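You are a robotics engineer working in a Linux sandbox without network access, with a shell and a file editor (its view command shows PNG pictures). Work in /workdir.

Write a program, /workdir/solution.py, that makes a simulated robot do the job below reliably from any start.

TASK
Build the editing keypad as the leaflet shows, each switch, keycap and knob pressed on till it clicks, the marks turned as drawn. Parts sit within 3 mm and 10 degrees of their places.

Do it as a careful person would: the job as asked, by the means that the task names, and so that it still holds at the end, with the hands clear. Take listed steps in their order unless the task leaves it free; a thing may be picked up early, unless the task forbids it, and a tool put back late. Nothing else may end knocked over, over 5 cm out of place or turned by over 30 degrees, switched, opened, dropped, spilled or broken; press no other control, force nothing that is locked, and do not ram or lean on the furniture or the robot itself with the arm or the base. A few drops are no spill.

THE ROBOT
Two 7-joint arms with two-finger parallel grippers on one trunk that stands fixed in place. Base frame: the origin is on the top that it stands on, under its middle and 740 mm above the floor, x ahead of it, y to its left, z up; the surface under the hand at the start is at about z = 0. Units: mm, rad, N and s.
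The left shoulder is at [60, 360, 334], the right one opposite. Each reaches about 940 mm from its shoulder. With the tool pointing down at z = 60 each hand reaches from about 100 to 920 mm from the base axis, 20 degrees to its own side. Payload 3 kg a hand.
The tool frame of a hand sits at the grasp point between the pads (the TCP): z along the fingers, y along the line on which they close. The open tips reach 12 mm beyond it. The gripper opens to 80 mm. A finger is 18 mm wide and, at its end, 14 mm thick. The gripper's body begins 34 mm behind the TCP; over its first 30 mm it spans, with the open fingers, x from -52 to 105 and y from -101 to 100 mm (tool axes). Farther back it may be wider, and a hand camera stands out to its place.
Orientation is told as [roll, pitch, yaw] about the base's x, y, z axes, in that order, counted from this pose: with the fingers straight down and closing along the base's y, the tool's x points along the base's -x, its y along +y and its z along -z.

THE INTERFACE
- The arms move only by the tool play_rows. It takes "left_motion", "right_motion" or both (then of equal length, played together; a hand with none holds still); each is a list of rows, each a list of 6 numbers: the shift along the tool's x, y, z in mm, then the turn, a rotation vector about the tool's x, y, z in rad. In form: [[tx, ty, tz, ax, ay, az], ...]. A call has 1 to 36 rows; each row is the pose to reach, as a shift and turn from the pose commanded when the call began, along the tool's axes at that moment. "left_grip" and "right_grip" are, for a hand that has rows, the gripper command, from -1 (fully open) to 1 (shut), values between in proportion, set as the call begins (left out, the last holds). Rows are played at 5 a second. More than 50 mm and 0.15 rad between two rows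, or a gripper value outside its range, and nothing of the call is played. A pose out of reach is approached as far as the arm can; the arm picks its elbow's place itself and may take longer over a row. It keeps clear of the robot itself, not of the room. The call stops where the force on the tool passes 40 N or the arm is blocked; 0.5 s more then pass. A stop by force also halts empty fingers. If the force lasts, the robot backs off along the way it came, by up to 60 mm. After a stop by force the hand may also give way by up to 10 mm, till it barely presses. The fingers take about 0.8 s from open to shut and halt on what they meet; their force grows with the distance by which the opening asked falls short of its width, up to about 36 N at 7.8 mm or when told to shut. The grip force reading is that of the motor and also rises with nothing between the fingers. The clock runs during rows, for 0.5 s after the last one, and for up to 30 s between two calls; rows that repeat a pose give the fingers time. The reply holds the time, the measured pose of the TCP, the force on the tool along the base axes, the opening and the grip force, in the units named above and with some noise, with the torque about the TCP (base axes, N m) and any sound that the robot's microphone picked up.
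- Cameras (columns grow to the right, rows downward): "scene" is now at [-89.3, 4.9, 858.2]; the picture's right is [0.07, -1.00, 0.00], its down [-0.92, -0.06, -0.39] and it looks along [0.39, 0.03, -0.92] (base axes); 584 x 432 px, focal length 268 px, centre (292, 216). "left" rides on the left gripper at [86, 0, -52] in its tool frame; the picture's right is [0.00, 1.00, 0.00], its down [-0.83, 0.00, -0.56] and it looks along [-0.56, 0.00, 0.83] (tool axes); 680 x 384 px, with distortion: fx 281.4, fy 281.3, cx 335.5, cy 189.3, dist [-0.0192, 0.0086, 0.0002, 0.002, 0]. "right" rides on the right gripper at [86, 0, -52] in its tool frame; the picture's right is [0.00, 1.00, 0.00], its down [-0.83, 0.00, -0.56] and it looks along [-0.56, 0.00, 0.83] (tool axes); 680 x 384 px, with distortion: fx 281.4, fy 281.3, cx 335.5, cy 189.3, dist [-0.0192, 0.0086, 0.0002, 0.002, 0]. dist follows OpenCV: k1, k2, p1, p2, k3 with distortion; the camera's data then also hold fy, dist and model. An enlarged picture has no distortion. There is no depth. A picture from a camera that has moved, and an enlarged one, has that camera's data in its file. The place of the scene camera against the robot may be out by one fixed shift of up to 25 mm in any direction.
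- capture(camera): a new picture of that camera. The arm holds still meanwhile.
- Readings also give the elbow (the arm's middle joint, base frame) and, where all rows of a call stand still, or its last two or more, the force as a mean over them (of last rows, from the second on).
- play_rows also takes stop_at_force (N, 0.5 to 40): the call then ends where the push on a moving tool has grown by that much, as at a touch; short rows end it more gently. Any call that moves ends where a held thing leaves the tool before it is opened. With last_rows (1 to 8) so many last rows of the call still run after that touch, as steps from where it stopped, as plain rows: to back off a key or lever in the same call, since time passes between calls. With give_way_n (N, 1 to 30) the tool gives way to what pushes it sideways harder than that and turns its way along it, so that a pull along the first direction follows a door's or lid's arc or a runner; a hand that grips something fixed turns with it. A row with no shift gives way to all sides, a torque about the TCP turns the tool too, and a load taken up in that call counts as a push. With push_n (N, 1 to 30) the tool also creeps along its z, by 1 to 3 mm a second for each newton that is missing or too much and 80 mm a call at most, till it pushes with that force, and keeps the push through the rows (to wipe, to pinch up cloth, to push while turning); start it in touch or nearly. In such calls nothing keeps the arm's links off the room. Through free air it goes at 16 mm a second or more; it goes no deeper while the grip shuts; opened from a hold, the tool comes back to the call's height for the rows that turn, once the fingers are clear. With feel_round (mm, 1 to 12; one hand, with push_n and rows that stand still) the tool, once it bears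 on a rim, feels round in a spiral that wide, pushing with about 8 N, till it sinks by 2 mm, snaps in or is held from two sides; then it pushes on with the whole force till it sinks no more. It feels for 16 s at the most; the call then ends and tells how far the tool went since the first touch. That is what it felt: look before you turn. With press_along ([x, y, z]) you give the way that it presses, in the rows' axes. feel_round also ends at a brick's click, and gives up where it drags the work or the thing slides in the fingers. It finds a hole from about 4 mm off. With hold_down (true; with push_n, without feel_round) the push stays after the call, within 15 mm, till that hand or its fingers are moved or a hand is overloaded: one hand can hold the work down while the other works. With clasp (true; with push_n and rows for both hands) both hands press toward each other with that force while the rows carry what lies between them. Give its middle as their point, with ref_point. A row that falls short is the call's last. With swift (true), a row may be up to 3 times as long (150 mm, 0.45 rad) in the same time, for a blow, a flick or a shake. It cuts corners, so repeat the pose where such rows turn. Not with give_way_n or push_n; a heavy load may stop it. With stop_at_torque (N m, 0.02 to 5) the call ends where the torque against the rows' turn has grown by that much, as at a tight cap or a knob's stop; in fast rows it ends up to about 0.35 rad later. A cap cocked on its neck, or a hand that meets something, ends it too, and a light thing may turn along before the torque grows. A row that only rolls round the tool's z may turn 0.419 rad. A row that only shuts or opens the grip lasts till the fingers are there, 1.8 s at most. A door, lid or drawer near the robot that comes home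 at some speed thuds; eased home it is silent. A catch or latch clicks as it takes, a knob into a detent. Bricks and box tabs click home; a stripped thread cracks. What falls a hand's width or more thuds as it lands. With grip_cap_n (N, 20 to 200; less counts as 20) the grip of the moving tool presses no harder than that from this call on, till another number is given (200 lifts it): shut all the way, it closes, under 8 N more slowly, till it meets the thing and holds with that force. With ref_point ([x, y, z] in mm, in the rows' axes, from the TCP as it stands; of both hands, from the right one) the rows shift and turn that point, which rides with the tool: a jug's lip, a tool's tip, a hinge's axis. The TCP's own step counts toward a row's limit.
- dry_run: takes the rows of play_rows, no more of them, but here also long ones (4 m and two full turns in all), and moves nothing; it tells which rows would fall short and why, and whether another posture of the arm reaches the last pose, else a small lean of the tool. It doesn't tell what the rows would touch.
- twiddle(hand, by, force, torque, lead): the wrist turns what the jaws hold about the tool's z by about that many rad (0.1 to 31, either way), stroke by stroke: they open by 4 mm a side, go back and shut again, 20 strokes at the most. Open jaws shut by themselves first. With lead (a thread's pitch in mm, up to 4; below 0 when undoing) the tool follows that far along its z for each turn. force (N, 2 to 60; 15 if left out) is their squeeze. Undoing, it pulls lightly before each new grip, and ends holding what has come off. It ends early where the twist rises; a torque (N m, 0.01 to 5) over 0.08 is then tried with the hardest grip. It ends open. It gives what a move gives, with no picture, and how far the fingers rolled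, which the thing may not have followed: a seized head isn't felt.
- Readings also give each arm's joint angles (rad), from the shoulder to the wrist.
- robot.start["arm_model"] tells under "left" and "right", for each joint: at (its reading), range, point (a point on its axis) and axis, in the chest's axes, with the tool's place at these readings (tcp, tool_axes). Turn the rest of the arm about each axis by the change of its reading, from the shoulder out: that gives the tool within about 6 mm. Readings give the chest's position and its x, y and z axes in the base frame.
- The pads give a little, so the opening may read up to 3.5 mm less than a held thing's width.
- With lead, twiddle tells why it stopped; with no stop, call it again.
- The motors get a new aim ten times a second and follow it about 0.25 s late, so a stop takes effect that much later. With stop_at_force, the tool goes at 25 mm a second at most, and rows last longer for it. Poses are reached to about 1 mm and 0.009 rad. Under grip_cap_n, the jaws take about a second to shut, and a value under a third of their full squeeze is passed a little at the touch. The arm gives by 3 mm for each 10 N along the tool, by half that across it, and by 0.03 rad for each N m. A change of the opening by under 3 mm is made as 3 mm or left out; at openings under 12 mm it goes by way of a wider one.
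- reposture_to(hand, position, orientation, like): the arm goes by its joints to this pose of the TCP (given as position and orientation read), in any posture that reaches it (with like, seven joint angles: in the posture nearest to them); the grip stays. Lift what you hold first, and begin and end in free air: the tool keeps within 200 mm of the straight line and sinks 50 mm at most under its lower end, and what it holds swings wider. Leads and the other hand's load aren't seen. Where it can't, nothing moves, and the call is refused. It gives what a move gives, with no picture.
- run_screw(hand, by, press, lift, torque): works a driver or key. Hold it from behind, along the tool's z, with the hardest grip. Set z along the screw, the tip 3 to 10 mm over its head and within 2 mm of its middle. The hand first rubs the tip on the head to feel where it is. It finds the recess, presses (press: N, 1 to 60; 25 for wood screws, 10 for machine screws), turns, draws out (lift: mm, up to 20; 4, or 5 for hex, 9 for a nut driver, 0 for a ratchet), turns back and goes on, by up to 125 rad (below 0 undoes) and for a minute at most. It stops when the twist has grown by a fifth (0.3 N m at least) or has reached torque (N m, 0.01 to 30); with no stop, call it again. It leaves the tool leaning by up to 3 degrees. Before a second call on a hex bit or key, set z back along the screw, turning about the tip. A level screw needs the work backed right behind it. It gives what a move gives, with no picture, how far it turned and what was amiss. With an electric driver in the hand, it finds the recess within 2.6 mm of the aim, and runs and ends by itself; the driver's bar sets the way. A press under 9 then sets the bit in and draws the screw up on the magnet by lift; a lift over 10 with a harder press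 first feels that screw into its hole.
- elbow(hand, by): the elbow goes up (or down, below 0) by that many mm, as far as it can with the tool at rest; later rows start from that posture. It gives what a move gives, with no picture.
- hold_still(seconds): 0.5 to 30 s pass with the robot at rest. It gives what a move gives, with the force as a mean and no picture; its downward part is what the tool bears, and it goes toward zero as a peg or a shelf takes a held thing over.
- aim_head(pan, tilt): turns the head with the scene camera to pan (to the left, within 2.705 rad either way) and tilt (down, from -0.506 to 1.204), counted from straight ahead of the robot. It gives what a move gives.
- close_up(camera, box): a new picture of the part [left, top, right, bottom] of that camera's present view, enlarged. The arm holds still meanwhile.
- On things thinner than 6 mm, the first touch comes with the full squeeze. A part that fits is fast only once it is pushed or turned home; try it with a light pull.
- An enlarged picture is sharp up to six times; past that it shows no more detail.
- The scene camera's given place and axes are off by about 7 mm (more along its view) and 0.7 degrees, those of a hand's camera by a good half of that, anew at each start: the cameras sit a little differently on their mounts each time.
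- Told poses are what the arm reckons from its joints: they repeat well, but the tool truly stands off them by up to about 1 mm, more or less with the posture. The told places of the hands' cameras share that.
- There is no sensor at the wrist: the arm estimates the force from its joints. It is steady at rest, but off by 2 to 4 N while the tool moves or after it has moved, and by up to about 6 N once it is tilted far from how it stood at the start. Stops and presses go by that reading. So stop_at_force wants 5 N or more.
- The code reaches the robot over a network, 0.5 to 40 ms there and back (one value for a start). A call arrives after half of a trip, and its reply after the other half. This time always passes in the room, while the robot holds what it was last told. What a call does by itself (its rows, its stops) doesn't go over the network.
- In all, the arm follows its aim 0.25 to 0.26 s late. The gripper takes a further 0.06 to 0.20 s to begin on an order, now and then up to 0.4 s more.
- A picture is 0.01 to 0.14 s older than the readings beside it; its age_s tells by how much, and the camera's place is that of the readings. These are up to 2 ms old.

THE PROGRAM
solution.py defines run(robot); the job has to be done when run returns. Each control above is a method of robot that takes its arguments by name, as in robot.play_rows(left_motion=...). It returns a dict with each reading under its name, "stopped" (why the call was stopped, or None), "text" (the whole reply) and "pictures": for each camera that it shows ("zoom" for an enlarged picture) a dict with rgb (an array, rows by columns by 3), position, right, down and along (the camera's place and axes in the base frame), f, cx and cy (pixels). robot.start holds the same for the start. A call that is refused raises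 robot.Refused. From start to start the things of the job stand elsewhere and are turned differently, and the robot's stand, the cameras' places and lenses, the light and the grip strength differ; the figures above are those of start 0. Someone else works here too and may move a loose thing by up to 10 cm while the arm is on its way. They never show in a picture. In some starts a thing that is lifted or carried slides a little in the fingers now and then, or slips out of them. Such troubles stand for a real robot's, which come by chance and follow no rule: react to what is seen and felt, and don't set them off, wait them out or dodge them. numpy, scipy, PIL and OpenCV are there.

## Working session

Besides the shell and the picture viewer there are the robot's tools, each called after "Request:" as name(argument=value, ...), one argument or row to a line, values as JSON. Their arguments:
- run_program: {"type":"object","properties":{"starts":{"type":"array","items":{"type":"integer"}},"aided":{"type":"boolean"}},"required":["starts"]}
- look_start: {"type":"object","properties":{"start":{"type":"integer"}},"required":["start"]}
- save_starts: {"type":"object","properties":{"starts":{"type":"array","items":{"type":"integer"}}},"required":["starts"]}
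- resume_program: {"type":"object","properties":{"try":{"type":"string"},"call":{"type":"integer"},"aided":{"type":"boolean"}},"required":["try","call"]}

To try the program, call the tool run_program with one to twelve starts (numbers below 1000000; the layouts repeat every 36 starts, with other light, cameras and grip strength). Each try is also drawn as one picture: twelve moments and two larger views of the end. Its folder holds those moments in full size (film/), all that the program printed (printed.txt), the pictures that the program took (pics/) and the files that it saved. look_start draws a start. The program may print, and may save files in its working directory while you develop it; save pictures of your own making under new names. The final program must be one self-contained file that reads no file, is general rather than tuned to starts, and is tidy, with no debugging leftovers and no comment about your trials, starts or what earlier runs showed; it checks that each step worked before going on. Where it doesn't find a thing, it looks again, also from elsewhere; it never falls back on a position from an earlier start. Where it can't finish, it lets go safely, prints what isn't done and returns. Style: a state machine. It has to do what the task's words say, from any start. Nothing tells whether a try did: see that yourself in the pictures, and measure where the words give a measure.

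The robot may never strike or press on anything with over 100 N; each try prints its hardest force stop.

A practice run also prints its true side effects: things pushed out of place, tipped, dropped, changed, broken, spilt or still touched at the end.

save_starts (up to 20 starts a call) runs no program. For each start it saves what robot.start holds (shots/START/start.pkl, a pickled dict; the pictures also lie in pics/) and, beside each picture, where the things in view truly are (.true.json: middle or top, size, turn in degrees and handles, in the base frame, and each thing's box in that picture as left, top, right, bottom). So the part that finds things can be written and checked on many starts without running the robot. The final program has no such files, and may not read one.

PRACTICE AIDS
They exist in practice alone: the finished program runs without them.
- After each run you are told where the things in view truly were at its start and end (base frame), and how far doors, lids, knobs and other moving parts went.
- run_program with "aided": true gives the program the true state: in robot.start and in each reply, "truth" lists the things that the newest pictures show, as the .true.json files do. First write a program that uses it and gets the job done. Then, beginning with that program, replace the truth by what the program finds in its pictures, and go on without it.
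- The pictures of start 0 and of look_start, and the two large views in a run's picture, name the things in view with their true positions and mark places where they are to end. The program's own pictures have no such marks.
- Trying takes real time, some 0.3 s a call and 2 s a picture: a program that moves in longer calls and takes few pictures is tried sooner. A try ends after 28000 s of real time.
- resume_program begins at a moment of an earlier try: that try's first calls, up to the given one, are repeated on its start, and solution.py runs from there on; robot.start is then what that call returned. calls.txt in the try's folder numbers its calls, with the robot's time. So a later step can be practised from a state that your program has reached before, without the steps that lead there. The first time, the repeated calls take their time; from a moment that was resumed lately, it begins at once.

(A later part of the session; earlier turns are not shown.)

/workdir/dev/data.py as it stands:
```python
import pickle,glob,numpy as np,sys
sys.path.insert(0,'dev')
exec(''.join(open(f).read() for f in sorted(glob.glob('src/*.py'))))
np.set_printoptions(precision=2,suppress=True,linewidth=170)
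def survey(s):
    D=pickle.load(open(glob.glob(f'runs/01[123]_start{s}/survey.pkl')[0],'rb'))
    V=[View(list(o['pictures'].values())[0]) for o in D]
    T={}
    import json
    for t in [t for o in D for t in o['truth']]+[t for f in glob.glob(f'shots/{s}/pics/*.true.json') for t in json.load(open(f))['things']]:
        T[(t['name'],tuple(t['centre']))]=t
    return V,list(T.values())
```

```bash
cd /workdir && cat src/50_* src/60_* src/70_*
```

```text
# ---------------------------------------------------------------- arms

TIPS = 12.5   # how far the finger tips reach beyond the tool's origin
CARRY = 68.0  # the height of the tool at which a held part clears everything on the case

# The gripper as blocks (lowest and highest corner, tool axes): body, the box on its back, camera, wrist.
HAND_BLOCKS = np.array([[(-22, -102, -110), (22, 102, -34)], [(-52, -18, -77), (-28, 18, -40)],
                        [(70, -16, -80), (111, 16, -43)], [(-60, -60, -250), (60, 60, -110)]], float)
FINGER_BLOCKS = np.array([[(-9, 0, -9), (9, 14.5, TIPS)], [(-10.5, 4, -34), (10.5, 25.5, -6)]], float)
HAND_POINTS = np.vstack([grid(*block, spacing) for block, spacing in zip(HAND_BLOCKS, (15, 12, 14, 60))]
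                        + [at_height(disc(90), -112)])
FINGER_POINTS = np.vstack([grid(*block, spacing) for block, spacing in zip(FINGER_BLOCKS, (5, 11))])
PALM, *FINGER = [prism(rectangle(low[0], high[0], low[1], high[1]), low[2], high[2])
                 for low, high in (HAND_BLOCKS[0], *FINGER_BLOCKS)]


def hand_points(opening):
    finger = FINGER_POINTS + (0, opening / 2, 0)
    return np.vstack([HAND_POINTS, finger, finger * (1, -1, 1)])


def stance(position, yaw, pitch=0.0):
    """A pose of the tool as (x, y, z, yaw, pitch)."""
    return np.r_[position, yaw, pitch]


def pose_of(at):
    return tool_pose(at[:3], at[3], at[4])


def stance_of(pose):
    return stance(pose.p, pose.yaw, np.arcsin(pose.R[2, 0]))


def at_level(at, z):
    return np.r_[at[:2], z, at[3:]]


def raised(at, by):
    return at_level(at, at[2] + by)


def zoom_box(view, points, margin):
    """The part of a camera's view that holds these points with `margin` mm round them."""
    pixels = view.project(points)
    pad = margin * view.scale(np.mean(points, 0))
    low, high = pixels.min(0) - pad, pixels.max(0) + pad
    half = view.size / 2 * np.clip(((high - low) / view.size).max(), 1 / 6, 1)
    middle = np.clip((low + high) / 2, half, view.size - half)
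    return [int(round(value)) for value in np.r_[middle - half, middle + half]]


class Arm:
    """One arm with its gripper and camera."""

    def __init__(self, robot, side):
        self.robot, self.side, self.sign = robot, side, 1 if side == "left" else -1
        self.shoulder = np.array(robot.start["arm_model"][side]["point"][0][:2])
        self.clicked = False
        self.read(robot.start)
        self.aim = self.pose
        self.lens = View(robot.start["pictures"][side])
        self.mount = self.pose.inverse() @ self.lens.told
        self.fix, self.calibrated = np.zeros(6), False
        self.ready = stance((330, 0, 200), 0)
        self.park = stance((330, 560 * self.sign, 240), 0.6 * self.sign)

    def read(self, reply):
        axes = Rotation.from_euler("xyz", reply[self.side + "_orientation"]).as_matrix() @ TOOL_DOWN
        self.pose = Pose(reply[self.side + "_position"], axes)
        self.width, self.joints = reply[self.side + "_width"], reply[self.side + "_joint angles"]
        self.force = np.array(reply[self.side + "_contact_force"])  #DBG
        self.stopped = reply["stopped"]
        self.clicked = self.clicked or "snap" in str(reply.get("heard"))
        self.time = reply["time"]  #DBG
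        if self.stopped or reply.get("heard"): log("   .", self.side, self.time, self.stopped, reply.get("heard"), self.pose.p, self.force, self.width)  #DBG

    @property
    def at(self):
        return stance_of(self.aim)

    @property
    def holding(self):
        return self.width > 6

    def bearing(self, at):
        return np.arctan2(*(at[:2] - self.shoulder)[::-1])

    def twist(self, at):
        """How far a stance turns the wrist from the middle of its range."""
        return wrap(at[3] - self.bearing(at) + self.sign * QUARTER / 2)

    def wound(self, at):
        """The same stance with its yaw counted within the range of the wrist."""
        return np.r_[at[:3], self.bearing(at) - self.sign * QUARTER / 2 + self.twist(at), at[4]]

    def trace(self, path, step, swing, start=None):
        """Stances along the path from where the arm is, no more than `step` mm and `swing` rad apart."""
        here, trace = self.wound(self.at if start is None else start), []
        for there in map(self.wound, path):
            if np.linalg.norm(there[:2] - here[:2]) < 30 and abs(wrap(there[3] - here[3])) < 0.3:
                there[3] = here[3] + wrap(there[3] - here[3])
            count = max(1, int(np.ceil(max(np.linalg.norm((there - here)[:3]) / step,
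                                           np.linalg.norm((there - here)[3:]) / swing))))
            trace += list(np.linspace(here, there, count + 1)[1:])
            here = there
        return trace

    def rows(self, trace):
        return {self.side + "_motion": [self.aim.step_to(pose_of(at)).tolist() for at in trace]}

    def trouble(self, path):
        """What keeps the arm from following the path, or None."""
        try:
            return self.robot.dry_run(**self.rows(self.trace(path, 150, 0.7))).get(self.side + " hand would fall short")
        except self.robot.Refused as refusal:
            return str(refusal)

    def move(self, *path, rest=0, opening=None, step=45.0, **options):
        """Follows the path and stays at its end for `rest` rows; tells whether the tool got there."""
        trace = self.trace(path, step, 0.135)
        trace += trace[-1:] * rest
        if opening is not None:
            options[self.side + "_grip"] = 1 - opening / 40
        for first in range(0, len(trace), 36):
            piece = trace[first:first + 36]
            reply = self.robot.play_rows(**self.rows(piece), **options)
            self.read(reply)
            self.aim = pose_of(piece[-1])
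            miss = self.aim.step_to(self.pose)
            astray = np.linalg.norm(miss[:3]) > 10 or np.linalg.norm(miss[3:]) > 0.08
            if not self.stopped and "push_n" not in options and (np.linalg.norm(miss[:3]) > 3 or np.linalg.norm(miss[3:]) > 0.03): log("   ASTRAY", miss, {k: v for k, v in reply.items() if "short" in k or "command" in str(v)[:200]})  #DBG
            if self.stopped or "commanded pose" in reply["text"]:
                self.aim = self.pose
            if self.stopped or astray:
                return False
        return True

    def creep(self, goal, heights, point):
        """Comes down on a stance by way of these heights over it, trimming its aim at each so that
        `point` (tool axes) gets to where it should."""
        trim = np.zeros(5)
        for height in heights:
            wanted = raised(goal, height)
            if not self.move(wanted + trim, step=4, stop_at_force=8):
                return False
            trim[:4] -= 0.5 * np.r_[self.pose(point) - pose_of(wanted)(point), wrap(self.pose.yaw - wanted[3])]
        log("    creep", self.pose(point) - pose_of(wanted)(point), np.degrees(pose_of(wanted).step_to(self.pose)[3:]))  #DBG
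        return True

    def touch_down(self, z, force=6):
        """Sinks slowly toward this height until the tool meets something with this force."""
        self.move(at_level(self.at, z), step=1.3, stop_at_force=force)

    def grip(self, opening):
        """Takes any load off the tool, then opens or shuts the fingers."""
        if self.pose.p[2] - self.at[2] > 1:
            self.move(at_level(self.at, self.pose.p[2]))
        self.move(raised(self.at, 0.4 if opening else 0), rest=2, opening=opening)

    def rise(self, z=CARRY):
        """Goes straight up to this height, unless the tool is there already."""
        return self.at[2] > z - 1 or self.move(at_level(self.at, z), step=20, rest=1)

    def reposture(self, at):
        """Goes to a stance in free air with the elbow up; tells whether that was possible."""
        at = self.wound(at)
        reach, rise = np.linalg.norm(at[:2] - self.shoulder) - 88, at[2] - 127
        span = min(np.hypot(reach, rise), 715)
        lift = np.arctan2(reach, rise) - np.arccos(np.clip((span ** 2 - 47600) / (653 * span), -1, 1)) - 0.255
        bend = np.pi + 0.467 - np.arccos(np.clip((260900 - span ** 2) / 256600, -1, 1))
        like = [-self.sign * self.bearing(at), lift, 0, min(bend, 3), 0, np.pi - lift - bend,
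                self.sign * (at[3] - self.bearing(at))]
        try:
            self.read(self.robot.reposture_to(hand=self.side, position=at[:3].tolist(), like=list(map(float, like)),
                                              orientation=[0.0, float(at[4]), float(wrap(at[3]))]))
        except self.robot.Refused:
            log("   reposture refused")  #DBG
            return False
        self.aim = self.pose
        return not self.stopped

    def look(self, points=None, margin=0.0):
        """A picture from the hand's camera, enlarged round `points` if they are given."""
        if points is None:
            picture = self.robot.capture(camera=self.side)["pictures"][self.side]
        else:
            self.lens.camera = (self.pose @ self.mount).nudged(self.fix)
            box = zoom_box(self.lens, np.array(points), margin)
            picture = self.robot.close_up(camera=self.side, box=box)["pictures"]["zoom"]
        view = View(picture, self.fix)
        view.tool = view.told @ self.mount.inverse()
        fingers = [view.tool @ Pose.flat(0, 0, 0, yaw) @ Pose((0, self.width / 2, 0)) for yaw in (0, np.pi)]
        view.screens = [(PALM, view.tool)] + [(solid, finger) for solid in FINGER for finger in fingers]
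        return view


# ---------------------------------------------------------------- the bench

class Bench:
    """What is known of the things on the table, and how much room they leave."""

    def __init__(self, shoulders):
        self.slots, self.parts, self.case, self.leaflet = make_slots(), [], None, None
        self.posts = [(shoulder, 100.0) for shoulder in shoulders] + [(np.zeros(2), 50.0)]  # arm bases and mast
        self.leaflet_margin = 45.0

    def keypad(self):
        """The case and all that is on it, as (solid, pose) pairs."""
        return ([(body, self.case) for body in (CASE_BODY, *SHAFT_BODIES)]
                + [(slot.kind.body, self.case @ slot.home) for slot in self.slots if slot.filled])

    def screens(self):
        return self.keypad() + [(LEAFLET_BODY, self.leaflet)] * bool(self.leaflet)

    def add(self, found):
        self.parts = found + [part for part in self.parts
                              if all(np.linalg.norm(part.middle - new.middle) > 14 for new in found)]

    def note(self, view, centre, half):
        """Takes in the standing parts that a view shows within `half` of `centre`, and returns them."""
        found = [part for part in find_parts(view, centre, half) if self.on_table(part.pose.p)
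                 and not view.hidden(part.pose([(0, 0, part.kind.face)]), self.screens() + view.screens, 3.0)[0]]
        self.add(found)
        return found

    def on_table(self, points):
        """Which of the points lie over the table, and not over the robot."""
        points = points[..., :2]
        return np.all([np.all((points > TABLE_AREA[0]) & (points < TABLE_AREA[1]), -1)]
                      + [np.linalg.norm(points - post, axis=-1) > 0.9 * radius for post, radius in self.posts], 0)

    def fixed_room(self, points):
        """By how much the points clear the table, the robot and the leaflet."""
        gaps = [points[:, 2].min()]
        gaps += [np.linalg.norm(points[:, :2] - post, axis=1).min() - radius for post, radius in self.posts]
        if self.leaflet:
            gaps.append(LEAFLET_BODY.gap(self.leaflet.inverse()(points)) - self.leaflet_margin)
        return min(gaps)

    def room(self, at, opening, spare=None):
        """By how much the hand in a stance clears everything but the part `spare`."""
        points = pose_of(at)(hand_points(opening))
        gaps, low = [self.fixed_room(points)], points[points[:, 2] < 66]
        for body, pose in self.keypad() + [(part.kind.body, part.pose) for part in self.parts if part is not spare]:
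            near = low[np.linalg.norm(low - pose(body.middle), axis=1) < body.radius + 3]
            if len(near):
                gaps.append(body.gap(pose.inverse()(near)) - 0.7)
        return min(gaps)

    def free_spots(self, near, spare=None, cases=()):
        """A few places on the table with plenty of room round them, in easy reach of both arms, best first.
        `cases` are further poses of the case to keep away from."""
        spots = grid((180, -260), (420, 300), 10)
        gaps = [(np.linalg.norm(spots - post, axis=1) - 2 * radius - 120) / 4 for post, radius in self.posts]
        gaps += [np.linalg.norm(spots - part.middle[:2], axis=1) - 48 for part in self.parts if part is not spare]
        gaps += [CASE_BODY.gaps(case.inverse()(at_height(spots, 1))) - 60 for case in (self.case, *cases)]
        if self.leaflet:
            gaps.append(LEAFLET_BODY.gaps(self.leaflet.inverse()(at_height(spots, 1))) - 85)
        merit = np.minimum(np.min(gaps, 0), 8) - 0.02 * np.linalg.norm(spots - near[:2], axis=1)
        chosen = []
        for spot in spots[np.argsort(-merit)]:
            if all(np.linalg.norm(spot - other) > 60 for other in chosen):
                chosen.append(spot)
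            if len(chosen) == 4:
                return chosen

    def in_the_way(self, case):
        """The loose parts that the case would meet on its way to this pose."""
        step = self.case.step_to(case)
        poses = [self.case.nudged(share * step) for share in (0.25, 0.5, 0.75, 1)]
        return [part for part in self.parts if any(CASE_BODY.gap(pose.inverse()([part.middle])) < 20 for pose in poses)]

    def empty_slots(self):
        return [slot for slot in self.slots if not slot.filled]

    def next_slots(self):
        """The empty slots of the first step of the leaflet that isn't done."""
        empty = self.empty_slots()
        return [slot for slot in empty if slot.kind.group == empty[0].kind.group]

    def missing(self):
        """The kinds of which fewer loose parts are known than are needed."""
        return [kind for kind in KINDS if sum(part.kind is kind for part in self.parts)
                < sum(slot.kind is kind for slot in self.empty_slots())]


# ---------------------------------------------------------------- plans

PLAY = 7.5  # how much wider than a part the fingers open for it
PITCHES = (-0.5, 0.85)  # beyond these the camera or the back of the hand meets the table
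# Ways to lean the hand: its pitch, and by how much it stays short of the part's middle.
LEANS = ((0, 0), (-0.3, 2), (0.35, 2), (0.6, 4), (-0.5, 5), (0.85, 8), (-0.5, 10), (0.85, 13))
SKEWS = (0, 0.2, -0.2, 0.4, -0.4, 0.6, -0.6)


class Grip:
    """A way to take something: the tool's stance, and the thing's width between the fingers."""

    def __init__(self, at, width, awkwardness):
        self.at, self.width, self.opening, self.awkwardness = at, width, width + PLAY, awkwardness


def grips(points, yaws, tips, skews=(0,)):
    """Grips on the body that the points span, with the tool at about one of these yaws and the finger tips
    at one of these heights; the upright and square ones first."""
    found, middle = [], (points.min(0) + points.max(0))[:2] / 2
    for yaw, skew, (pitch, short), z in itertools.product(yaws, skews, LEANS, tips):
        ahead = np.array([np.cos(yaw + skew), np.sin(yaw + skew)])
        height = z + TIPS * np.cos(pitch) + 9 * abs(np.sin(pitch))
        found.append(Grip(stance((*middle + np.sign(pitch) * short * ahead, height), yaw + skew, pitch),
                          np.ptp(points[:, :2] @ (-ahead[1], ahead[0])),
                          abs(pitch) + 1.5 * abs(skew) + 0.04 * short + 0.15 * (z - tips[0])))
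    return sorted(found, key=lambda grip: grip.awkwardness)


def part_grips(part):
    """Grips that close on two opposite sides of a part, however it lies."""
    kind, axes = part.kind, part.pose.R.T
    if kind.period:
        sides = [axis for axis in axes[:2] if abs(axis[2]) < 0.72]
    else:
        sides = disc(1)[:12] if abs(axes[2, 2]) > 0.9 else [np.cross(axes[2], UP)]
    yaws = [np.arctan2(side[1], side[0]) + flip for side in sides for flip in (QUARTER, -QUARTER)]
    tips = [kind.tips, 1.0] if part.standing else part.bottom + np.array([1.0, 3.5, 6.0])
    return grips(part.pose(kind.points), yaws, tips, SKEWS if len(sides) < 3 else (0,))


class Job:
    """One carry: the arm takes the part with this grip to the stance `goal`, over a slot or on a free spot.
    Without a part, it slides the case by its shafts."""

    def __init__(self, part, grip, goal, slot=None):
        self.part, self.grip, self.goal, self.slot = part, grip, goal, slot
        self.held = part and pose_of(grip.at).inverse() @ part.pose  # the part's pose in the tool's axes
        self.way, self.tries = None, 0


class Planner:
    """Finds ways and jobs for one arm that keep clear of the bench and that the arm can reach."""

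    def __init__(self, arm, bench):
        self.arm, self.bench = arm, bench
        self.setbacks = []  # the stances in which something went wrong

    def mistrust(self, at):
        return sum(np.linalg.norm((at - bad)[:2]) < 12 and abs(wrap(at[3] - bad[3])) + abs(at[4] - bad[4]) < 0.25
                   for bad in self.setbacks)

    def reaches(self, at, margin=0.0):
        """Whether a stance lies within the span of the arm and the turn of its wrist."""
        wrist = pose_of(at)((0, 0, -200))
        span = np.linalg.norm(wrist[:2] - self.arm.shoulder)
        return abs(self.arm.twist(at)) < 2.8 and 240 + margin < span < 800 and self.mistrust(at) < 2

    def fits(self, at, opening, spare=None):
        return self.reaches(at) and self.bench.room(at, opening, spare) > 0

    def way(self, goal, before=()):
        """Waypoints to above `goal`, from where the arm is or from the end of the path `before`; or None."""
        arm, over = self.arm, at_level(goal, max(CARRY, min(goal[2] + 30, 90), goal[2]))
        start = before[-1] if before else arm.at
        hub = np.r_[arm.ready[:2], max(start[2], over[2])]
        for path in ([over], [np.r_[hub, start[3:]], np.r_[hub, goal[3:]], over]):
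            least = min(0, self.bench.room(start, 40) - 1)
            if all(self.bench.room(at, 40) > least for at in arm.trace(path, 30, 0.2, start)):
                trouble = arm.trouble([*before, *path, goal])
                if trouble: log("      x", arm.side, goal, len(path), str(trouble)[:150])  #DBG
                if not trouble:
                    return path
        return None

    def viewpoints(self, point, height):
        """Stances from which the hand's camera looks down on a point, each from another side."""
        outward = Pose.flat(*point[:2], height, self.arm.bearing(point))
        for yaw in outward.yaw + self.arm.sign * np.array([0, -1.9, 1.5, -1, -2.8]):
            stances = [stance(outward((beyond, aside, 0)), yaw, pitch) for beyond, aside, pitch in (
                (0, 0, 0.15), (50, 0, 0), (50, 0, 0.5), (-50, 0, 0.15), (0, 60, 0), (0, -60, 0), (110, 0, 0.3))]
            yield from [at for at in stances if self.fits(at, 80)][:1]

    def over_slot(self, slot, case, margin=0.0):
        """The stances in which the fingers can bring a part into a slot: they close across the rows."""
        position = case((*slot.home.p[:2], slot.rim + slot.kind.tips + TIPS))
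        stances = [stance(position, case.yaw + yaw) for yaw in (0, np.pi)]
        return [at for at in stances
                if self.reaches(at, margin) and self.bench.fixed_room(pose_of(at)(hand_points(30))) > margin]

    def fitting(self, slots):
        """Jobs that take a standing part straight to one of these slots, the handiest first."""
        arm, case, choices = self.arm, self.bench.case, []
        takes = [(part, grip) for part in self.bench.parts if part.standing and part.kind.group == slots[0].kind.group
                 for grip in part_grips(part) if grip.awkwardness == 0 and self.fits(grip.at, grip.opening, part)]
        for rank, slot in enumerate(slots):
            for goal, (part, grip) in itertools.product(self.over_slot(slot, case), takes):
                yaw, period = part.pose.yaw + goal[3] - grip.at[3], part.kind.period
                if part.kind is slot.kind and (not period or abs(wrap(yaw - case.yaw, period)) < 0.1):
                    turns = np.abs(np.diff([arm.wound(at)[3] for at in (arm.at, grip.at, goal)])).sum()
                    cost = (rank + turns + 0.3 * abs(arm.twist(goal)) + np.linalg.norm((grip.at - goal)[:2]) / 200
                            + 5 * (self.mistrust(grip.at) + self.mistrust(goal)))
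                    choices.append((cost, Job(part, grip, goal, slot)))
        return [job for _, job in sorted(choices, key=lambda choice: choice[0])]

    def landings(self, part, held, opening, pitch, spots):
        """Stances of this pitch that set a held part on one of the spots, the easiest for the wrist first."""
        found = []
        for rank, spot in enumerate(spots):
            for yaw in self.bench.case.yaw + np.arange(4) * QUARTER:
                tool = tool_pose((0, 0, 0), yaw, pitch)
                lowest = min((tool @ held)(part.kind.points)[:, 2].min(), tool(hand_points(opening))[:, 2].min() - 0.5)
                at = stance((*spot - (tool @ held)(part.kind.middle)[:2], -lowest), yaw, pitch)
                if self.fits(at, opening + 4, part):
                    found.append((abs(self.arm.twist(at)) + 0.7 * rank, at))
        return [at for _, at in sorted(found, key=lambda entry: entry[0])]

    def shifting(self, part, spots):
        """Jobs that bring a part to one of these spots, and as far toward upright as the hand can roll it."""
        choices = []
        for grip in part_grips(part):
            axis = pose_of(grip.at).R.T @ part.pose.R[:, 2]
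            level = np.arctan2(axis[0], -axis[2])  # the pitch at which the part would stand upright
            pitch = np.clip(level, *PITCHES)
            left = 0 if abs(level - pitch) < 0.1 else abs(level - pitch)
            choices.append((grip.awkwardness + 3 * left + 2 * self.mistrust(grip.at), grip, pitch))
        for _, grip, pitch in sorted(choices, key=lambda choice: choice[0]):
            if self.fits(grip.at, grip.opening, part):
                held = pose_of(grip.at).inverse() @ part.pose
                for goal in self.landings(part, held, grip.opening, pitch, spots)[:2]:
                    yield Job(part, grip, goal)

    def sliding(self, target):
        """Jobs that slide the case to this pose by both its shafts, or else by one."""
        case, choices = self.bench.case, []
        ends = [case(at_height(disc(3, 8) + spot, SHAFT_Z)) for spot in SHAFTS]
        choices += grips(np.vstack(ends), (case.yaw, case.yaw + np.pi), [PLATE_Z + 5])
        for end in ends:
            choices += grips(end, np.arange(12) * np.pi / 6, [PLATE_Z + 5])
        for grip in choices:
            grip.opening += 5
            goal = stance_of(target @ case.inverse() @ pose_of(grip.at))
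            if (self.fits(grip.at, grip.opening) and self.reaches(goal)
                    and self.bench.fixed_room(pose_of(goal)(hand_points(grip.opening))) > 0):
                yield Job(None, grip, goal)

    def first_possible(self, jobs):
        """The first of the jobs for which the arm has a way to the thing and on to the goal."""
        ways, refusals = {}, collections.Counter()
        for job in jobs:
            at, goal = job.grip.at.tobytes(), job.goal.tobytes()
            if refusals[goal] < 2 and len(ways) < 25:
                job.way = ways[at] = ways[at] if at in ways else self.way(job.grip.at)
                if job.way and self.way(job.goal, job.way + [job.grip.at, job.way[-1]]):
                    return job
                refusals[goal] += bool(job.way)
                if job.way and job.slot:
                    self.setbacks.append(job.goal)
        return None
```

```bash
cd /workdir && cat src/80_*; cat dev/dbg.py
```

```text
# ---------------------------------------------------------------- the state machine

FREE_HEIGHT = np.array([5, 5, 3, 1e-5, 1e-5, 1.0])
CALIBRATION_LEEWAY = np.array([4, 4, 4, 0.01, 0.01, 0.01, 10, 10, 1.0, 0.002, 0.002, 0.05])
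HIDDEN_ZONE = np.array([220.0, 400.0])  # the left shoulder stands between this and the scene camera
SCENE_LEEWAY = np.array([20, 20, 20, 0.012, 0.012, 0.012, 0.01, 0.01, 0.01, 1e-5, 1e-5, 1e-5])


class Builder:
    """Each method named in `run` is a state: it does one step, checks it, and returns the next state."""

    def __init__(self, robot):
        self.robot = robot
        self.arms = [Arm(robot, "left"), Arm(robot, "right")]
        self.bench = Bench([arm.shoulder for arm in self.arms])
        self.arm, self.job = None, None
        self.scene_fix = np.zeros(6)
        self.planners = {arm: Planner(arm, self.bench) for arm in self.arms}
        self.given_up, self.searches, self.lost_at = set(), 0, None

    def run(self):
        state = self.clear_view
        for _ in range(1200):
            if state is None:
                break
            log(state.__name__, max(arm.time for arm in self.arms))  #DBG
            if max(arm.time for arm in self.arms) > 1100: state = self.finish  #DBG
            state = state()

    # ---- helpers

    @property
    def planner(self):
        return self.planners[self.arm]

    def setback(self, at, state):
        self.planner.setbacks.append(at)
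        return state

    def go(self, goal):
        way = self.planner.way(goal)
        return bool(way) and self.arm.move(*way, rest=1)

    def go_ready(self):
        """Brings the working arm to the middle of the table, with its elbow up."""
        arm = self.arm
        if arm.at[2] < CARRY - 1:
            arm.move(at_level(arm.at, CARRY))
        turned = np.r_[arm.ready[:3], arm.at[3:]]
        arm.move(turned)
        if not arm.reposture(arm.ready):
            arm.move(arm.ready)

    def use(self, arm):
        """Parks the working arm and brings in this one (or none)."""
        if arm is not self.arm:
            if self.arm:
                self.go_ready()
                self.arm.reposture(self.arm.park)
            self.arm = arm
            if arm:
                arm.reposture(arm.ready)

    def scene(self, box=None):
        if box is None:
            return View(self.robot.capture(camera="scene")["pictures"]["scene"], self.scene_fix)
        return View(self.robot.close_up(camera="scene", box=box)["pictures"]["zoom"], self.scene_fix)

    def measure_case(self, view, height=1.0, tilt=0.002):
        """Finds the case in a hand's picture, where it was or else anywhere near; tells whether it did."""
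        shape, case = case_shape(self.bench.slots), self.bench.case
        found = (fit_case(view, shape, [case], height, tilt)
                 or fit_case(view, shape, guess_case(view, case.p, (110, 110)), height, tilt))
        if found:
            log("    case", found.p, float(np.degrees(found.yaw)), np.degrees(turn_vector(found.R @ case.R.T)), found.p - case.p)  #DBG
            self.bench.case = Pose.flat(*found.p, found.yaw)
        return found

    # ---- getting to know the bench

    def clear_view(self):
        for arm in self.arms:
            arm.move(np.r_[min(arm.at[0], 400), arm.at[1:]])
            arm.reposture(arm.park)
        self.robot.aim_head(pan=0.0, tilt=1.2)
        return self.find_case

    def find_case(self):
        bench, view = self.bench, self.scene()
        bench.leaflet = find_leaflet(view)
        guesses = guess_case(view, np.array([280.0, 60.0]), (220, 360))
        close = self.scene(zoom_box(view, guesses[0](at_height(CASE_RIM, PLATE_Z)), 15))
        for guess in guesses:
            bench.case = guess
            self.use(min(self.arms, key=lambda arm: np.linalg.norm(arm.shoulder - guess.p[:2])))
            if self.calibrate_hand():
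                break
        else:
            return self.finish
        seen = fit_case(close, case_shape(bench.slots), [guess], 20.0) or guess
        fixed = calibrate([(close, seen)], case_shape(bench.slots), bench.case, SCENE_LEEWAY)
        self.scene_fix = fixed[0] if fixed else np.r_[close.told.R.T @ (bench.case.p - seen.p), 0, 0, 0]
        view.camera = view.told.nudged(self.scene_fix)
        bench.leaflet, bench.leaflet_margin = find_leaflet(view), 9.0
        log("    scene", self.scene_fix[:3], np.degrees(self.scene_fix[3:]), seen is guess, "leaflet", bench.leaflet.p, float(np.degrees(bench.leaflet.yaw)))  #DBG
        return self.survey

    def calibrate_hand(self):
        """Looks at the case from several stances to learn how the working hand's camera sits."""
        arm, bench, views = self.arm, self.bench, []
        for z, yaw, pitch in ((160, 0, 0), (100, 1.5, 0), (90, 0, 0.5), (110, 0, -0.35), (150, -1.5, 0), (90, -2.9, 0)):
            yaw = arm.bearing(bench.case.p) + arm.sign * yaw
            inward = arm.ready[:2] - bench.case.p[:2]
            inward *= min(1.0, 80 / np.linalg.norm(inward))
            stances = [stance((*bench.case.p[:2] + share * inward, z), yaw, pitch) for share in (0, 0.5, 1)]
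            if any(self.planner.fits(at, 80) and self.go(at) for at in stances):
                view = arm.look()
                seen = self.measure_case(view, 5.0, 0.01)
                if seen:
                    views.append((view, seen))
                elif not views:
                    return False
        level = Pose.flat(*bench.case.p[:2], 0, bench.case.yaw)
        fixed = len(views) > 1 and calibrate(views, case_shape(bench.slots), level, CALIBRATION_LEEWAY)
        if not fixed:
            return False
        arm.fix, case = fixed
        log("    fix", arm.side, len(views), arm.fix[:3], np.degrees(arm.fix[3:]), case.p, float(np.degrees(case.yaw)), float(np.degrees(case.tilt)))  #DBG
        bench.case, arm.calibrated = Pose.flat(*case.p, case.yaw), True
        return True

    def survey(self):
        """Finds the loose parts with the scene camera, piece by piece of the table."""
        self.use(None)
        whole = self.scene()
        corners = whole.project(at_height(rectangle(-30, 600, -460, 600), 0))
        low, high, size = np.maximum(corners.min(0), 0), np.minimum(corners.max(0), whole.size), np.array([104, 77])
        self.bench.parts = []
        for corner in grid(low, high - size, size - 12):
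            view = self.scene([int(value) for value in (*corner, *corner + size)])
            self.bench.note(view, *footprint(view))
        log("    parts", [(part.kind.name[:5], *map(int, part.pose.p[:2])) for part in self.bench.parts], [kind.name for kind in self.bench.missing()])  #DBG
        return self.choose

    # ---- moving parts

    def choose(self):
        """Picks the next job: a part straight to its slot if possible, else one to a better spot."""
        bench = self.bench
        slots = bench.next_slots(self.given_up)
        if not slots:
            return self.finish
        wanted = [part for part in bench.parts if any(slot.kind is part.kind for slot in slots)]
        if not wanted:
            return self.search
        if self.arm and max(abs(self.arm.joints[2]), abs(self.arm.joints[4])) > 0.6:
            self.go_ready()
        first = self.arm or min(self.arms, key=lambda arm: np.linalg.norm(arm.shoulder - bench.case.p[:2]))
        second = next(arm for arm in self.arms if arm is not first)
        for arm, direct in ((first, True), (second, True), (second, False), (first, True), (first, False)):
            self.use(arm)
            if not arm.calibrated and not self.calibrate_hand():
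                continue
            self.job = self.planner.fitting(slots) if direct else self.planner.shifting(wanted)
            if self.job:
                log("  JOB", arm.side, self.job.part.kind.name, self.job.grip.on(self.job.part.pose), "->", self.job.slot and self.job.slot.name, self.job.goal, len(self.job.way))  #DBG
                return self.approach
        return self.search

    def approach(self):
        """Goes over the part and makes sure that it is still there."""
        arm, job = self.arm, self.job
        part = job.part
        if not arm.move(*job.way, rest=1, opening=job.grip.opening):
            return self.setback(job.grip.on(part.pose), self.choose)
        view = arm.look([part.pose.p + 8 * UP], 32)
        self.bench.parts.remove(part)
        found = [new for new in self.bench.note(view, part.pose.p, (45, 45))
                 if new.kind is part.kind and np.linalg.norm(new.pose.p - part.pose.p) < 20]
        if not found:
            log("    not there")  #DBG
            self.lost_at = part.pose.p
            self.bench.note(arm.look(), part.pose.p, (125, 125))
            return self.setback(job.grip.on(part.pose), self.choose)
        job.part = found[0]
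        yaw = part.pose.yaw + (wrap(job.part.pose.yaw - part.pose.yaw, part.kind.period) if part.kind.period else 0)
        job.part.pose = Pose.flat(*job.part.pose.p, yaw)
        log("    seen", job.part.pose.p - part.pose.p, float(np.degrees(wrap(yaw - part.pose.yaw))), job.part.score)  #DBG
        at = job.grip.on(job.part.pose)
        if not self.planner.fits(at, job.grip.opening, [job.part]) or arm.trouble([at]):
            return self.setback(at, self.choose)
        return self.take

    def take(self):
        """Lowers the fingers round the part, feels for the table, and grips the part at the right height."""
        arm, job = self.arm, self.job
        part, kind, grip = job.part, job.part.kind, job.grip
        at = grip.on(part.pose)
        if not arm.move(at_level(at, 58), raised(at, kind.top + 5 - grip.tips), rest=2, step=15):
            return self.back_off
        view = arm.look([part.pose.p + 8 * UP], 16)
        pose, edges = fit([view], kind.shape, part.pose, reaches=(2.5, 1.2, 0.6, 0.5))
        log("    two views", pose.p - part.pose.p, likeness(kind, pose, edges))  #DBG
        if likeness(kind, pose, edges) < (0.4 if grip.pitch else 0.6):
            return self.back_off
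        grounded = raised(grip.on(part.pose if grip.pitch else pose), -grip.tips)
        if not arm.creep(grounded, (4,)) or not arm.touch_down(grounded[2] - 6):
            return self.back_off
        table = arm.pose.p[2] - grounded[2]
        if abs(table) > 2.5:
            return self.back_off
        part.pose = fit([view], kind.shape, pose.moved(table * UP))[0]
        arm.creep(at_level(arm.at, grounded[2] + table + grip.tips), (-grip.tips / 3, 0) if grip.tips > 3 else (0,))
        job.held = arm.pose.inverse() @ part.pose
        arm.move(arm.at, rest=2, opening=0)
        log("    gripped", table, job.held.p, arm.width)  #DBG
        if arm.stopped or not kind.width - 4 < arm.width < grip.opening - 3:
            return self.back_off
        self.bench.parts.remove(part)
        return self.carry

    def back_off(self):
        arm, job = self.arm, self.job
        arm.move(arm.at, rest=1, opening=job.grip.opening)
        arm.move(at_level(arm.at, CARRY))
        job.part.pose = Pose.flat(*job.part.pose.p[:2], 0, job.part.pose.yaw)
        return self.setback(arm.at, self.choose)

    def carry(self):
        arm, job = self.arm, self.job
        if arm.move(at_level(arm.at, CARRY)) and not self.planner.way(job.goal):
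            self.go_ready()
        if arm.stopped or not self.go(job.goal):
            return self.mishap
        return self.aim if job.slot else self.set_down

    def mishap(self):
        arm = self.arm
        log("    MISHAP", arm.stopped, arm.width, arm.pose.p)  #DBG
        pass  #DBG
        if arm.width > self.job.part.kind.width - 5:
            return self.setback(self.job.goal, self.put_aside)
        self.lost_at = arm.pose.p
        arm.move(at_level(arm.at, 110), rest=1, opening=60)
        self.bench.note(arm.look(), arm.pose.p, (125, 125))
        return self.choose

    def put_aside(self):
        arm, job = self.arm, self.job
        arm.move(at_level(arm.at, CARRY))
        job.slot = None
        for spot in self.bench.free_spots(arm.at):
            job.goal = stance((*spot, job.grip.height), arm.at[3], arm.at[4])
            if self.go(job.goal):
                break
        return self.set_down

    def set_down(self):
        arm, job = self.arm, self.job
        arm.move(at_level(arm.at, job.goal[2] + 9), step=15)
        arm.touch_down(job.goal[2] - 8)
        pose = arm.pose @ job.held
        arm.move(arm.at, rest=2, opening=job.grip.opening + 3)
        arm.move(at_level(arm.at, CARRY), rest=1)
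        self.lost_at = pose.p
        found = self.bench.note(arm.look([pose.p], 32), pose.p, (40, 40))
        log("    set down", pose.p, [(part.kind.name, part.pose.p) for part in found])  #DBG
        return self.choose

    def aim(self):
        """Measures how the part sits in the fingers and where its slot is, and brings the two together."""
        arm, job, slot = self.arm, self.job, self.job.slot
        kind = slot.kind
        view = arm.look([arm.pose(job.held.p) + 6 * UP], 15)
        guess = view.tool @ Pose(job.held.p * (1, 0, 1), job.held.R)
        pose, edges = fit([view], kind.shape, guess, np.array([1.5, 1.5, 0.02, 0.02, 0.02, 0.05]), (2, 1, 0.6, 0.5))
        loose, _ = fit([view], kind.shape, pose, np.array([2, 2, 2, 0.03, 0.03, 0.03]), (0.6, 0.5))  #DBG
        held = view.tool.inverse() @ pose
        log("    held", held.p - job.held.p, np.degrees(guess.step_to(pose)[3:]), likeness(kind, pose, edges), "free", (view.tool.inverse() @ loose).p - job.held.p, held.p)  #DBG
        if likeness(kind, pose, edges) < 0.55 or pose.tilt > 0.08 or abs(held.p[0] - job.held.p[0]) > 1.5:
            print("SLID", arm.time, slot.name, held.p - job.held.p, round(pose.tilt, 2), round(likeness(kind, pose, edges), 2))  #DBG
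            return self.setback(job.goal, self.put_aside)
        view = arm.look()
        view.screens.append((kind.body, pose))
        case = self.measure_case(view)
        if not case:
            return self.setback(job.goal, self.put_aside)
        yaw = arm.pose.yaw + (wrap(case.yaw - pose.yaw, kind.period) if kind.period else wrap(case.yaw - arm.pose.yaw, np.pi))
        rim = case((*slot.home.p[:2], slot.rim))
        job.goal = stance(rim - tool_pose((0, 0, 0), yaw)(held.p), yaw)
        job.point = held.p
        if not self.planner.fits(job.goal, job.grip.opening, [self.bench.case]):
            return self.setback(job.goal, self.put_aside)
        arm.move(at_level(job.goal, CARRY), raised(job.goal, 9), step=15)
        arm.creep(job.goal, (6, 4, 2), held.p)
        return self.press

    def press(self):
        """Sets the part on its slot with a light touch, then pushes till it clicks."""
        arm, job, slot = self.arm, self.job, self.job.slot
        seat = job.goal[2] - slot.rim + slot.home.p[2]
        arm.touch_down(seat - 4)
        sunk = job.goal[2] - arm.pose.p[2]
        log("    touch", sunk, arm.clicked, arm.pose.p[:2] - job.goal[:2])  #DBG
        if not arm.clicked and sunk > 1.8:
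            arm.touch_down(seat - 9, 22)
            log("    push", job.goal[2] - arm.pose.p[2], arm.clicked, arm.force)  #DBG
        if not arm.clicked:
            arm.look([arm.pose(job.point)], 20)  #DBG
            arm.move(at_level(arm.at, arm.pose.p[2]), rest=2, push_n=25, feel_round=2.5)
            log("    feel", job.goal[2] - arm.pose.p[2], arm.clicked, arm.force, arm.pose.p[:2] - job.goal[:2])  #DBG
        if arm.clicked:
            return self.let_go
        arm.move(at_level(arm.at, CARRY), rest=1, step=15)
        job.presses += 1
        return self.aim if job.presses < 2 else self.setback(job.goal, self.put_aside)

    def let_go(self):
        """Opens the fingers and checks that the part stays where it belongs."""
        arm, job, slot = self.arm, self.job, self.job.slot
        if arm.pose.p[2] - arm.at[2] > 1:
            arm.move(at_level(arm.at, arm.pose.p[2]))
        arm.move(raised(arm.at, 0.5), rest=2, opening=job.grip.opening)
        arm.move(at_level(arm.at, CARRY), rest=1)
        home = self.bench.case @ slot.home
        view = arm.look([home.p + 8 * UP], 20)
        shape = Shape([], slot.kind.shape.marks) if slot.kind.shape.marks else slot.kind.shape
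        pose, edges = fit([view], shape, home, np.array([2, 2, 0.05, 1e-5, 1e-5, 0.1]), (3, 2, 1, 0.5))
        log("    after", home.step_to(pose)[:3], float(np.degrees(home.step_to(pose)[5])), agreement(edges, pose, slot.kind is not KNOB))  #DBG
        slot.filled = True
        return self.choose

    def search(self):
        """Looks with the hands' cameras for what the present step lacks, first where it is most likely to be."""
        bench = self.bench
        slots = bench.next_slots(self.given_up)
        self.searches += 1
        if self.searches > 4:
            self.given_up.update(slots)
            return self.choose
        for planner in self.planners.values():
            planner.setbacks.clear()
        known = len([part for part in bench.parts if any(slot.kind is part.kind for slot in slots)])
        if known:
            return self.survey
        likely = [HIDDEN_ZONE] if self.lost_at is None else [self.lost_at[:2], HIDDEN_ZONE]
        spots = likely + sorted(grid((60, -340), (500, 500), 125), key=lambda spot: min(np.linalg.norm(spot - likely, axis=1)))[:8]
        for spot in spots:
            self.use(min(self.arms, key=lambda arm: np.linalg.norm(arm.shoulder - spot)))
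            way = self.planner.viewpoint(spot)
            if way and self.arm.move(*way, rest=1, opening=80):
                found = bench.note(self.arm.look([(*spot, 5)], 75), spot, (110, 110))
                log("    searched", spot, [(part.kind.name[:5], *map(int, part.pose.p[:2])) for part in found])  #DBG
                if any(slot.kind is part.kind for slot in slots for part in found):
                    self.searches -= 1
                    return self.choose
        self.given_up.update(slots)
        return self.choose

    def finish(self):
        self.use(None)
        undone = [slot.name for slot in self.bench.slots if not slot.filled]
        print("Not done: " + ", ".join(undone) if undone else "The keypad is built.")
        return None


def run(robot):
    Builder(robot).run()


np.set_printoptions(precision=2, suppress=True, linewidth=200)
LOG = []


def log(*items):
    LOG.append(" ".join(f"{i:.2f}" if isinstance(i, float) else str(i) for i in items))
    with open("log.txt", "a") as f:
        f.write(LOG[-1] + "\n")
```

```bash
cd /workdir && cat dev/fallen.py dev/x_grip.py dev/brief.py dev/ed.py; sed -n 1,80p dev/runs.py; ls runs | tail -30; nproc; free -g
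```

```text
exec(open('dev/runs.py').read())
def samples(pattern='runs/02*_start*/fallen.pkl'):
    out=[]
    for f in sorted(glob.glob(pattern)):
        for s in pickle.load(open(f,'rb')):
            s['run']=f.split('/')[1]; s['views']=[]
            for pic,p,R in s['shots']:
                v=View(pic,s['fix']); v.tool=Pose(p,R)
                fingers=[v.tool@Pose.flat(0,0,0,yaw)@Pose((0,40,0)) for yaw in (0,np.pi)]
                v.screens=[(PALM,v.tool)]+[(q,f) for q in FINGER for f in fingers]
                s['views'].append(v)
            s['K']=[k for k in KINDS if k.name==s['kind']][0]; s['c']=np.array(s['truth']['centre'],float)
            out.append(s)
    return out
def crop(v,c,half=16,size=260):
    u=v.project(c); h=int(half*v.scale(c))
    return cv2.resize(cv2.getRectSubPix(v.image[...,::-1].astype(np.uint8),(2*h,2*h),tuple(map(float,u))),(size,size),interpolation=cv2.INTER_CUBIC)
if __name__=='__main__':
    ims=[]
    for s in samples():
        if s['truth']['tilt']>5:
            V=(s['views'][1:]+s['views'][:1]*3)[:3]
            for v in V:
                im=crop(v,s['c']); cv2.putText(im,f"{s['truth']['tilt']}",(4,16),0,.5,(0,0,255),1); ims.append(im)
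    sheet(ims,6)

import pickle, copy
class Tap:
    """remembers the newest truth"""
    def __init__(s, robot): s._r = robot; s.truth = []; s.last = None
    def __getattr__(s, name):
        f = getattr(s._r, name)
        if name in ("capture", "close_up"):
            def g(**k):
                o = f(**k); s.truth = o.get("truth", []); s.last = list(o["pictures"].values())[0]; return o
            return g
        return f
SAMPLES = []
def sample(b, kind, where):
    """pictures of a fallen part"""
    arm = b.arm; arm.move(at_level(arm.at, 130), rest=1, opening=80)
    v = arm.look(); shots = [(b.robot.last, v.tool.p, v.tool.R)]
    name = "knob" if kind is KNOB else kind.name
    known = [p.pose.p for p in b.bench.parts] + [(b.bench.case @ s.home).p for s in b.bench.slots if s.filled and s.kind is kind]
    T = [t for t in b.robot.truth if name in t["name"] and all(np.linalg.norm(np.array(t["centre"][:2]) - k[:2]) > 5 for k in known)]
    if not T: log("    NOT IN VIEW"); return None
    t = min(T, key=lambda t: np.linalg.norm(np.array(t["centre"][:2]) - where[:2])); c = np.array(t["centre"])
    log("    FELL", kind.name, c - where, c, t["tilt"], t["yaw"])
    for yaw in (0, -1.5, 1.3, -2.9):
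        at = stance((*c[:2], 95), arm.bearing(c) + arm.sign * yaw)
        if len(shots) < 4 and b.planner.fits(at, 80) and b.go(at):
            v = arm.look([c], 30); shots.append((b.robot.last, v.tool.p, v.tool.R))
    SAMPLES.append(dict(kind=kind.name, truth=t, all=b.robot.truth, shots=shots, fix=arm.fix, where=where, case=(b.bench.case.p, b.bench.case.yaw),
                        filled=[s.filled for s in b.bench.slots], parts=[(p.kind.name, p.pose.p, p.pose.R) for p in b.bench.parts]))
    pickle.dump(SAMPLES, open("fallen.pkl", "wb"))
    if t["tilt"] < 3 and c[2] < 12: b.bench.note(v, c, (25, 25))
    else: b.bench.parts.append(Part(JUNK, Pose.flat(*c[:2], max(0, c[2] - 9)), 1))
    return t
JUNK = copy.copy(KNOB); JUNK.name = "junk"
def run(robot):
    b = Builder(Tap(robot)); rng = np.random.default_rng(1)
    b.clear_view(); b.find_case(); b.survey()
    b.use(b.arms[0] if b.bench.case.p[1] < 0 else b.arms[1])
    arm = b.arm
    if not arm.calibrated: b.calibrate_hand()
    stats = {}
    for n in range(400):
        if arm.time > 800: break
        group, tips = [("switch", 7.3), ("switch", 3.5), ("keycap", 1.0)][n % 3]
        SWITCH.tips = tips
        if max(abs(arm.joints[2]), abs(arm.joints[4])) > 0.6: b.go_ready()
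        choices = []
        for part in b.bench.parts:
            if part.kind.group == group:
                for grip in grips(part.kind)[:4]:
                    at = grip.on(part.pose)
                    if abs(arm.twist(at)) < 1.6 and b.planner.fits(at, grip.opening, [part]):
                        for spot in b.bench.free_spots(np.array([300, 200 * rng.choice([-1, 1])]), []):
                            goal = stance((*spot, grip.height), at[3] + rng.uniform(-.8, .8))
                            if np.linalg.norm(spot - at[:2]) > 70 and b.planner.fits(goal, grip.opening + 4): choices.append((part, grip, goal, None))
        b.job = job = b.planner.first_possible(choices[i] for i in rng.permutation(len(choices))[:6])
        if not job: continue
        if b.approach() != b.take: continue
        if b.take() != b.carry: b.back_off(); continue
        key = f"{group}{tips}"; st = stats.setdefault(key, [0, 0, []]); st[0] += 1
        w0 = arm.width
        if b.carry() == b.mishap:
            log("  RES", key, "drop", arm.time, arm.width)
            if arm.width < 5:
                st[1] += 1; sample(b, job.part.kind, arm.pose.p); continue
            b.put_aside()
        kind = job.part.kind
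        view = arm.look([arm.pose(job.held.p) + 6 * UP], 15)
        guess = view.tool @ Pose(job.held.p * (1, 0, 1), job.held.R)
        pose, edges = fit([view], kind.shape, guess, np.array([2, 2, 2, 0.05, 0.05, 0.05]), (2.5, 1.2, 0.6, 0.5))
        d = (view.tool.inverse() @ pose).p - job.held.p; w1 = arm.width
        arm.move(at_level(arm.at, job.goal[2] + 9), step=15); arm.touch_down(job.goal[2] - 8)
        z = (arm.pose @ job.held).p; st[2].append(z[2])
        log("  RES", key, "ok", arm.time, w0, w1, d, np.degrees(guess.step_to(pose)[3:]), likeness(kind, pose, edges), "touch", z[2])
        arm.move(arm.at, rest=2, opening=job.grip.opening + 3); arm.move(at_level(arm.at, CARRY), rest=1)
        b.bench.note(arm.look([z], 32), z, (40, 40))
    print({k: (v[0], v[1], round(float(np.median(v[2])), 1)) for k, v in stats.items()})
import sys,re
# one line per job
txt=open(sys.argv[1]+'/log.txt').read().split('\n')
line='';t=0;nx=0
def num(s): return re.findall(r'-?\d+\.?\d*',s)
for l in txt:
    w=l.split()
    if not w: continue
    if not l.startswith(' '):
        t=w[1]
        if w[0] not in('choose','approach','take','carry','aim','press','let_go','set_down'): line+=' <'+w[0]+'>'
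        continue
    if w[0]=='x': nx+=1
    elif w[0]=='JOB':
        print(line); m=re.match(r'\s*JOB (\w)\w* (\w+)[^[]*\[(.*?)\] -> (.*?) \[',l); a=[float(v) for v in m[3].split()]
        line=f"{float(t):.0f} x{nx} {m[1]} {m[2][:4]}({a[0]:.0f},{a[1]:.0f},{a[4]:.1f})>{m[4].replace('switch ','s').replace(' keycap','')}"; nx=0
    elif w[0]=='two': n=num(l); line+=f' v{n[3]}'
    elif w[0]=='gripped': line+=f' z{float(w[1]):.1f} w'+w[-1][:-1]
    elif w[0]=='held': n=num(l); line+=f' h{float(n[0]):.1f}/{n[6]}/{float(n[9]):.1f}'
    elif w[0]=='creep': n=num(l); cr=f'{float(n[0]):.1f},{float(n[1]):.1f}'
    elif w[0]=='touch': line+=f' c({cr}) T{w[1]}{"*" if w[2]=="True" else ""}'
    elif w[0] in('push','feel'): line+=f' {w[0][0].upper()}{w[1]}{"*" if w[2]=="True" else ""}'
    elif w[0]=='after': n=num(l); line+=f' a({float(n[0]):.1f},{float(n[1]):.1f})'
    elif w[0]=='not': line+=' GONE'
    elif w[0]=='.' and ('40 N' in l or 'passed' in l or 'block' in l or 'overload' in l): line+=' !!'
print(line)
def sub(f,a,b,n=1):
    f=[g for g in __import__('glob').glob('/workdir/src/*.py') if f in g][0]
    s=open(f).read(); assert s.count(a)>=1,(f,a)
    assert n==0 or s.count(a)==1,(f,a,s.count(a))
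    open(f,'w').write(s.replace(a,b))
exec(open('/workdir/dev/data.py').read())
import json,re
def log(*a): pass
def pics(run,t0=0,t1=1e9):
    T=[float(l.split()[1]) for l in open(f'runs/{run}/calls.txt') if l[0].isdigit() and l.split()[3] in('capture','close_up')]
    F=sorted((int(f.split('/')[-1].split('_')[0]),f) for f in glob.glob(f'runs/{run}/pics/*.png'))
    F=[f for n,f in F if n]
    return [f for t,f in zip(T,F) if t0<=t<=t1]
def load(f,fix=np.zeros(6)):
    d=json.load(open(f[:-4]+'.json')); d['rgb']=cv2.imread(f)[...,::-1]
    return View(d,fix)
def fixes(run):
    F={}
    for l in open(f'runs/{run}/log.txt'):
        if l.split()[:1]==['fix']:
            n=[float(v) for v in re.findall(r'-?\d+\.?\d*',l)]; F[l.split()[1]]=np.r_[n[1:4],np.radians(n[4:7])]
    return F
def overlay(view,shape,pose,crop=None,k=1):
    im=cv2.resize(view.image[...,::-1].astype(np.uint8),None,fx=k,fy=k,interpolation=cv2.INTER_CUBIC)
    e=Edges(view,shape,pose)
    for p,m in zip(view.project(pose(e.points)),e.marked):
        cv2.circle(im,tuple(np.round(((p+.5)*k-.5)*16).astype(int)),14,(0,255,0) if m else (0,0,255),-1,cv2.LINE_AA,4)
    if crop:
        c=(view.project(pose((0,0,6)))+.5)*k; h=crop*view.scale(pose.p)*k
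        im=cv2.resize(cv2.getRectSubPix(im,(int(2*h),int(2*h)),tuple(map(float,c))),(400,400),interpolation=cv2.INTER_AREA)
    return im
def sheet(ims,cols,out='/tmp/m.png'):
    ims=list(ims)+[np.zeros_like(ims[0])]*(-len(ims)%cols)
    cv2.imwrite(out,np.vstack([np.hstack(ims[i:i+cols]) for i in range(0,len(ims),cols)]))
016_start0
017_start0
017_start2
018_start0
019_start0
019_start1
019_start10
019_start11
019_start2
019_start3
019_start4
019_start5
019_start6
019_start7
019_start8
019_start9
020_start10
020_start11
020_start14
020_start15
020_start16
020_start3
020_start4
020_start6
020_start8
020_start9
021_start12
021_start7
022_start12
022_start7
2
               total        used        free      shared  buff/cache   available
Mem:               3           0           3           0           0           3
Swap:              0           0           0
```

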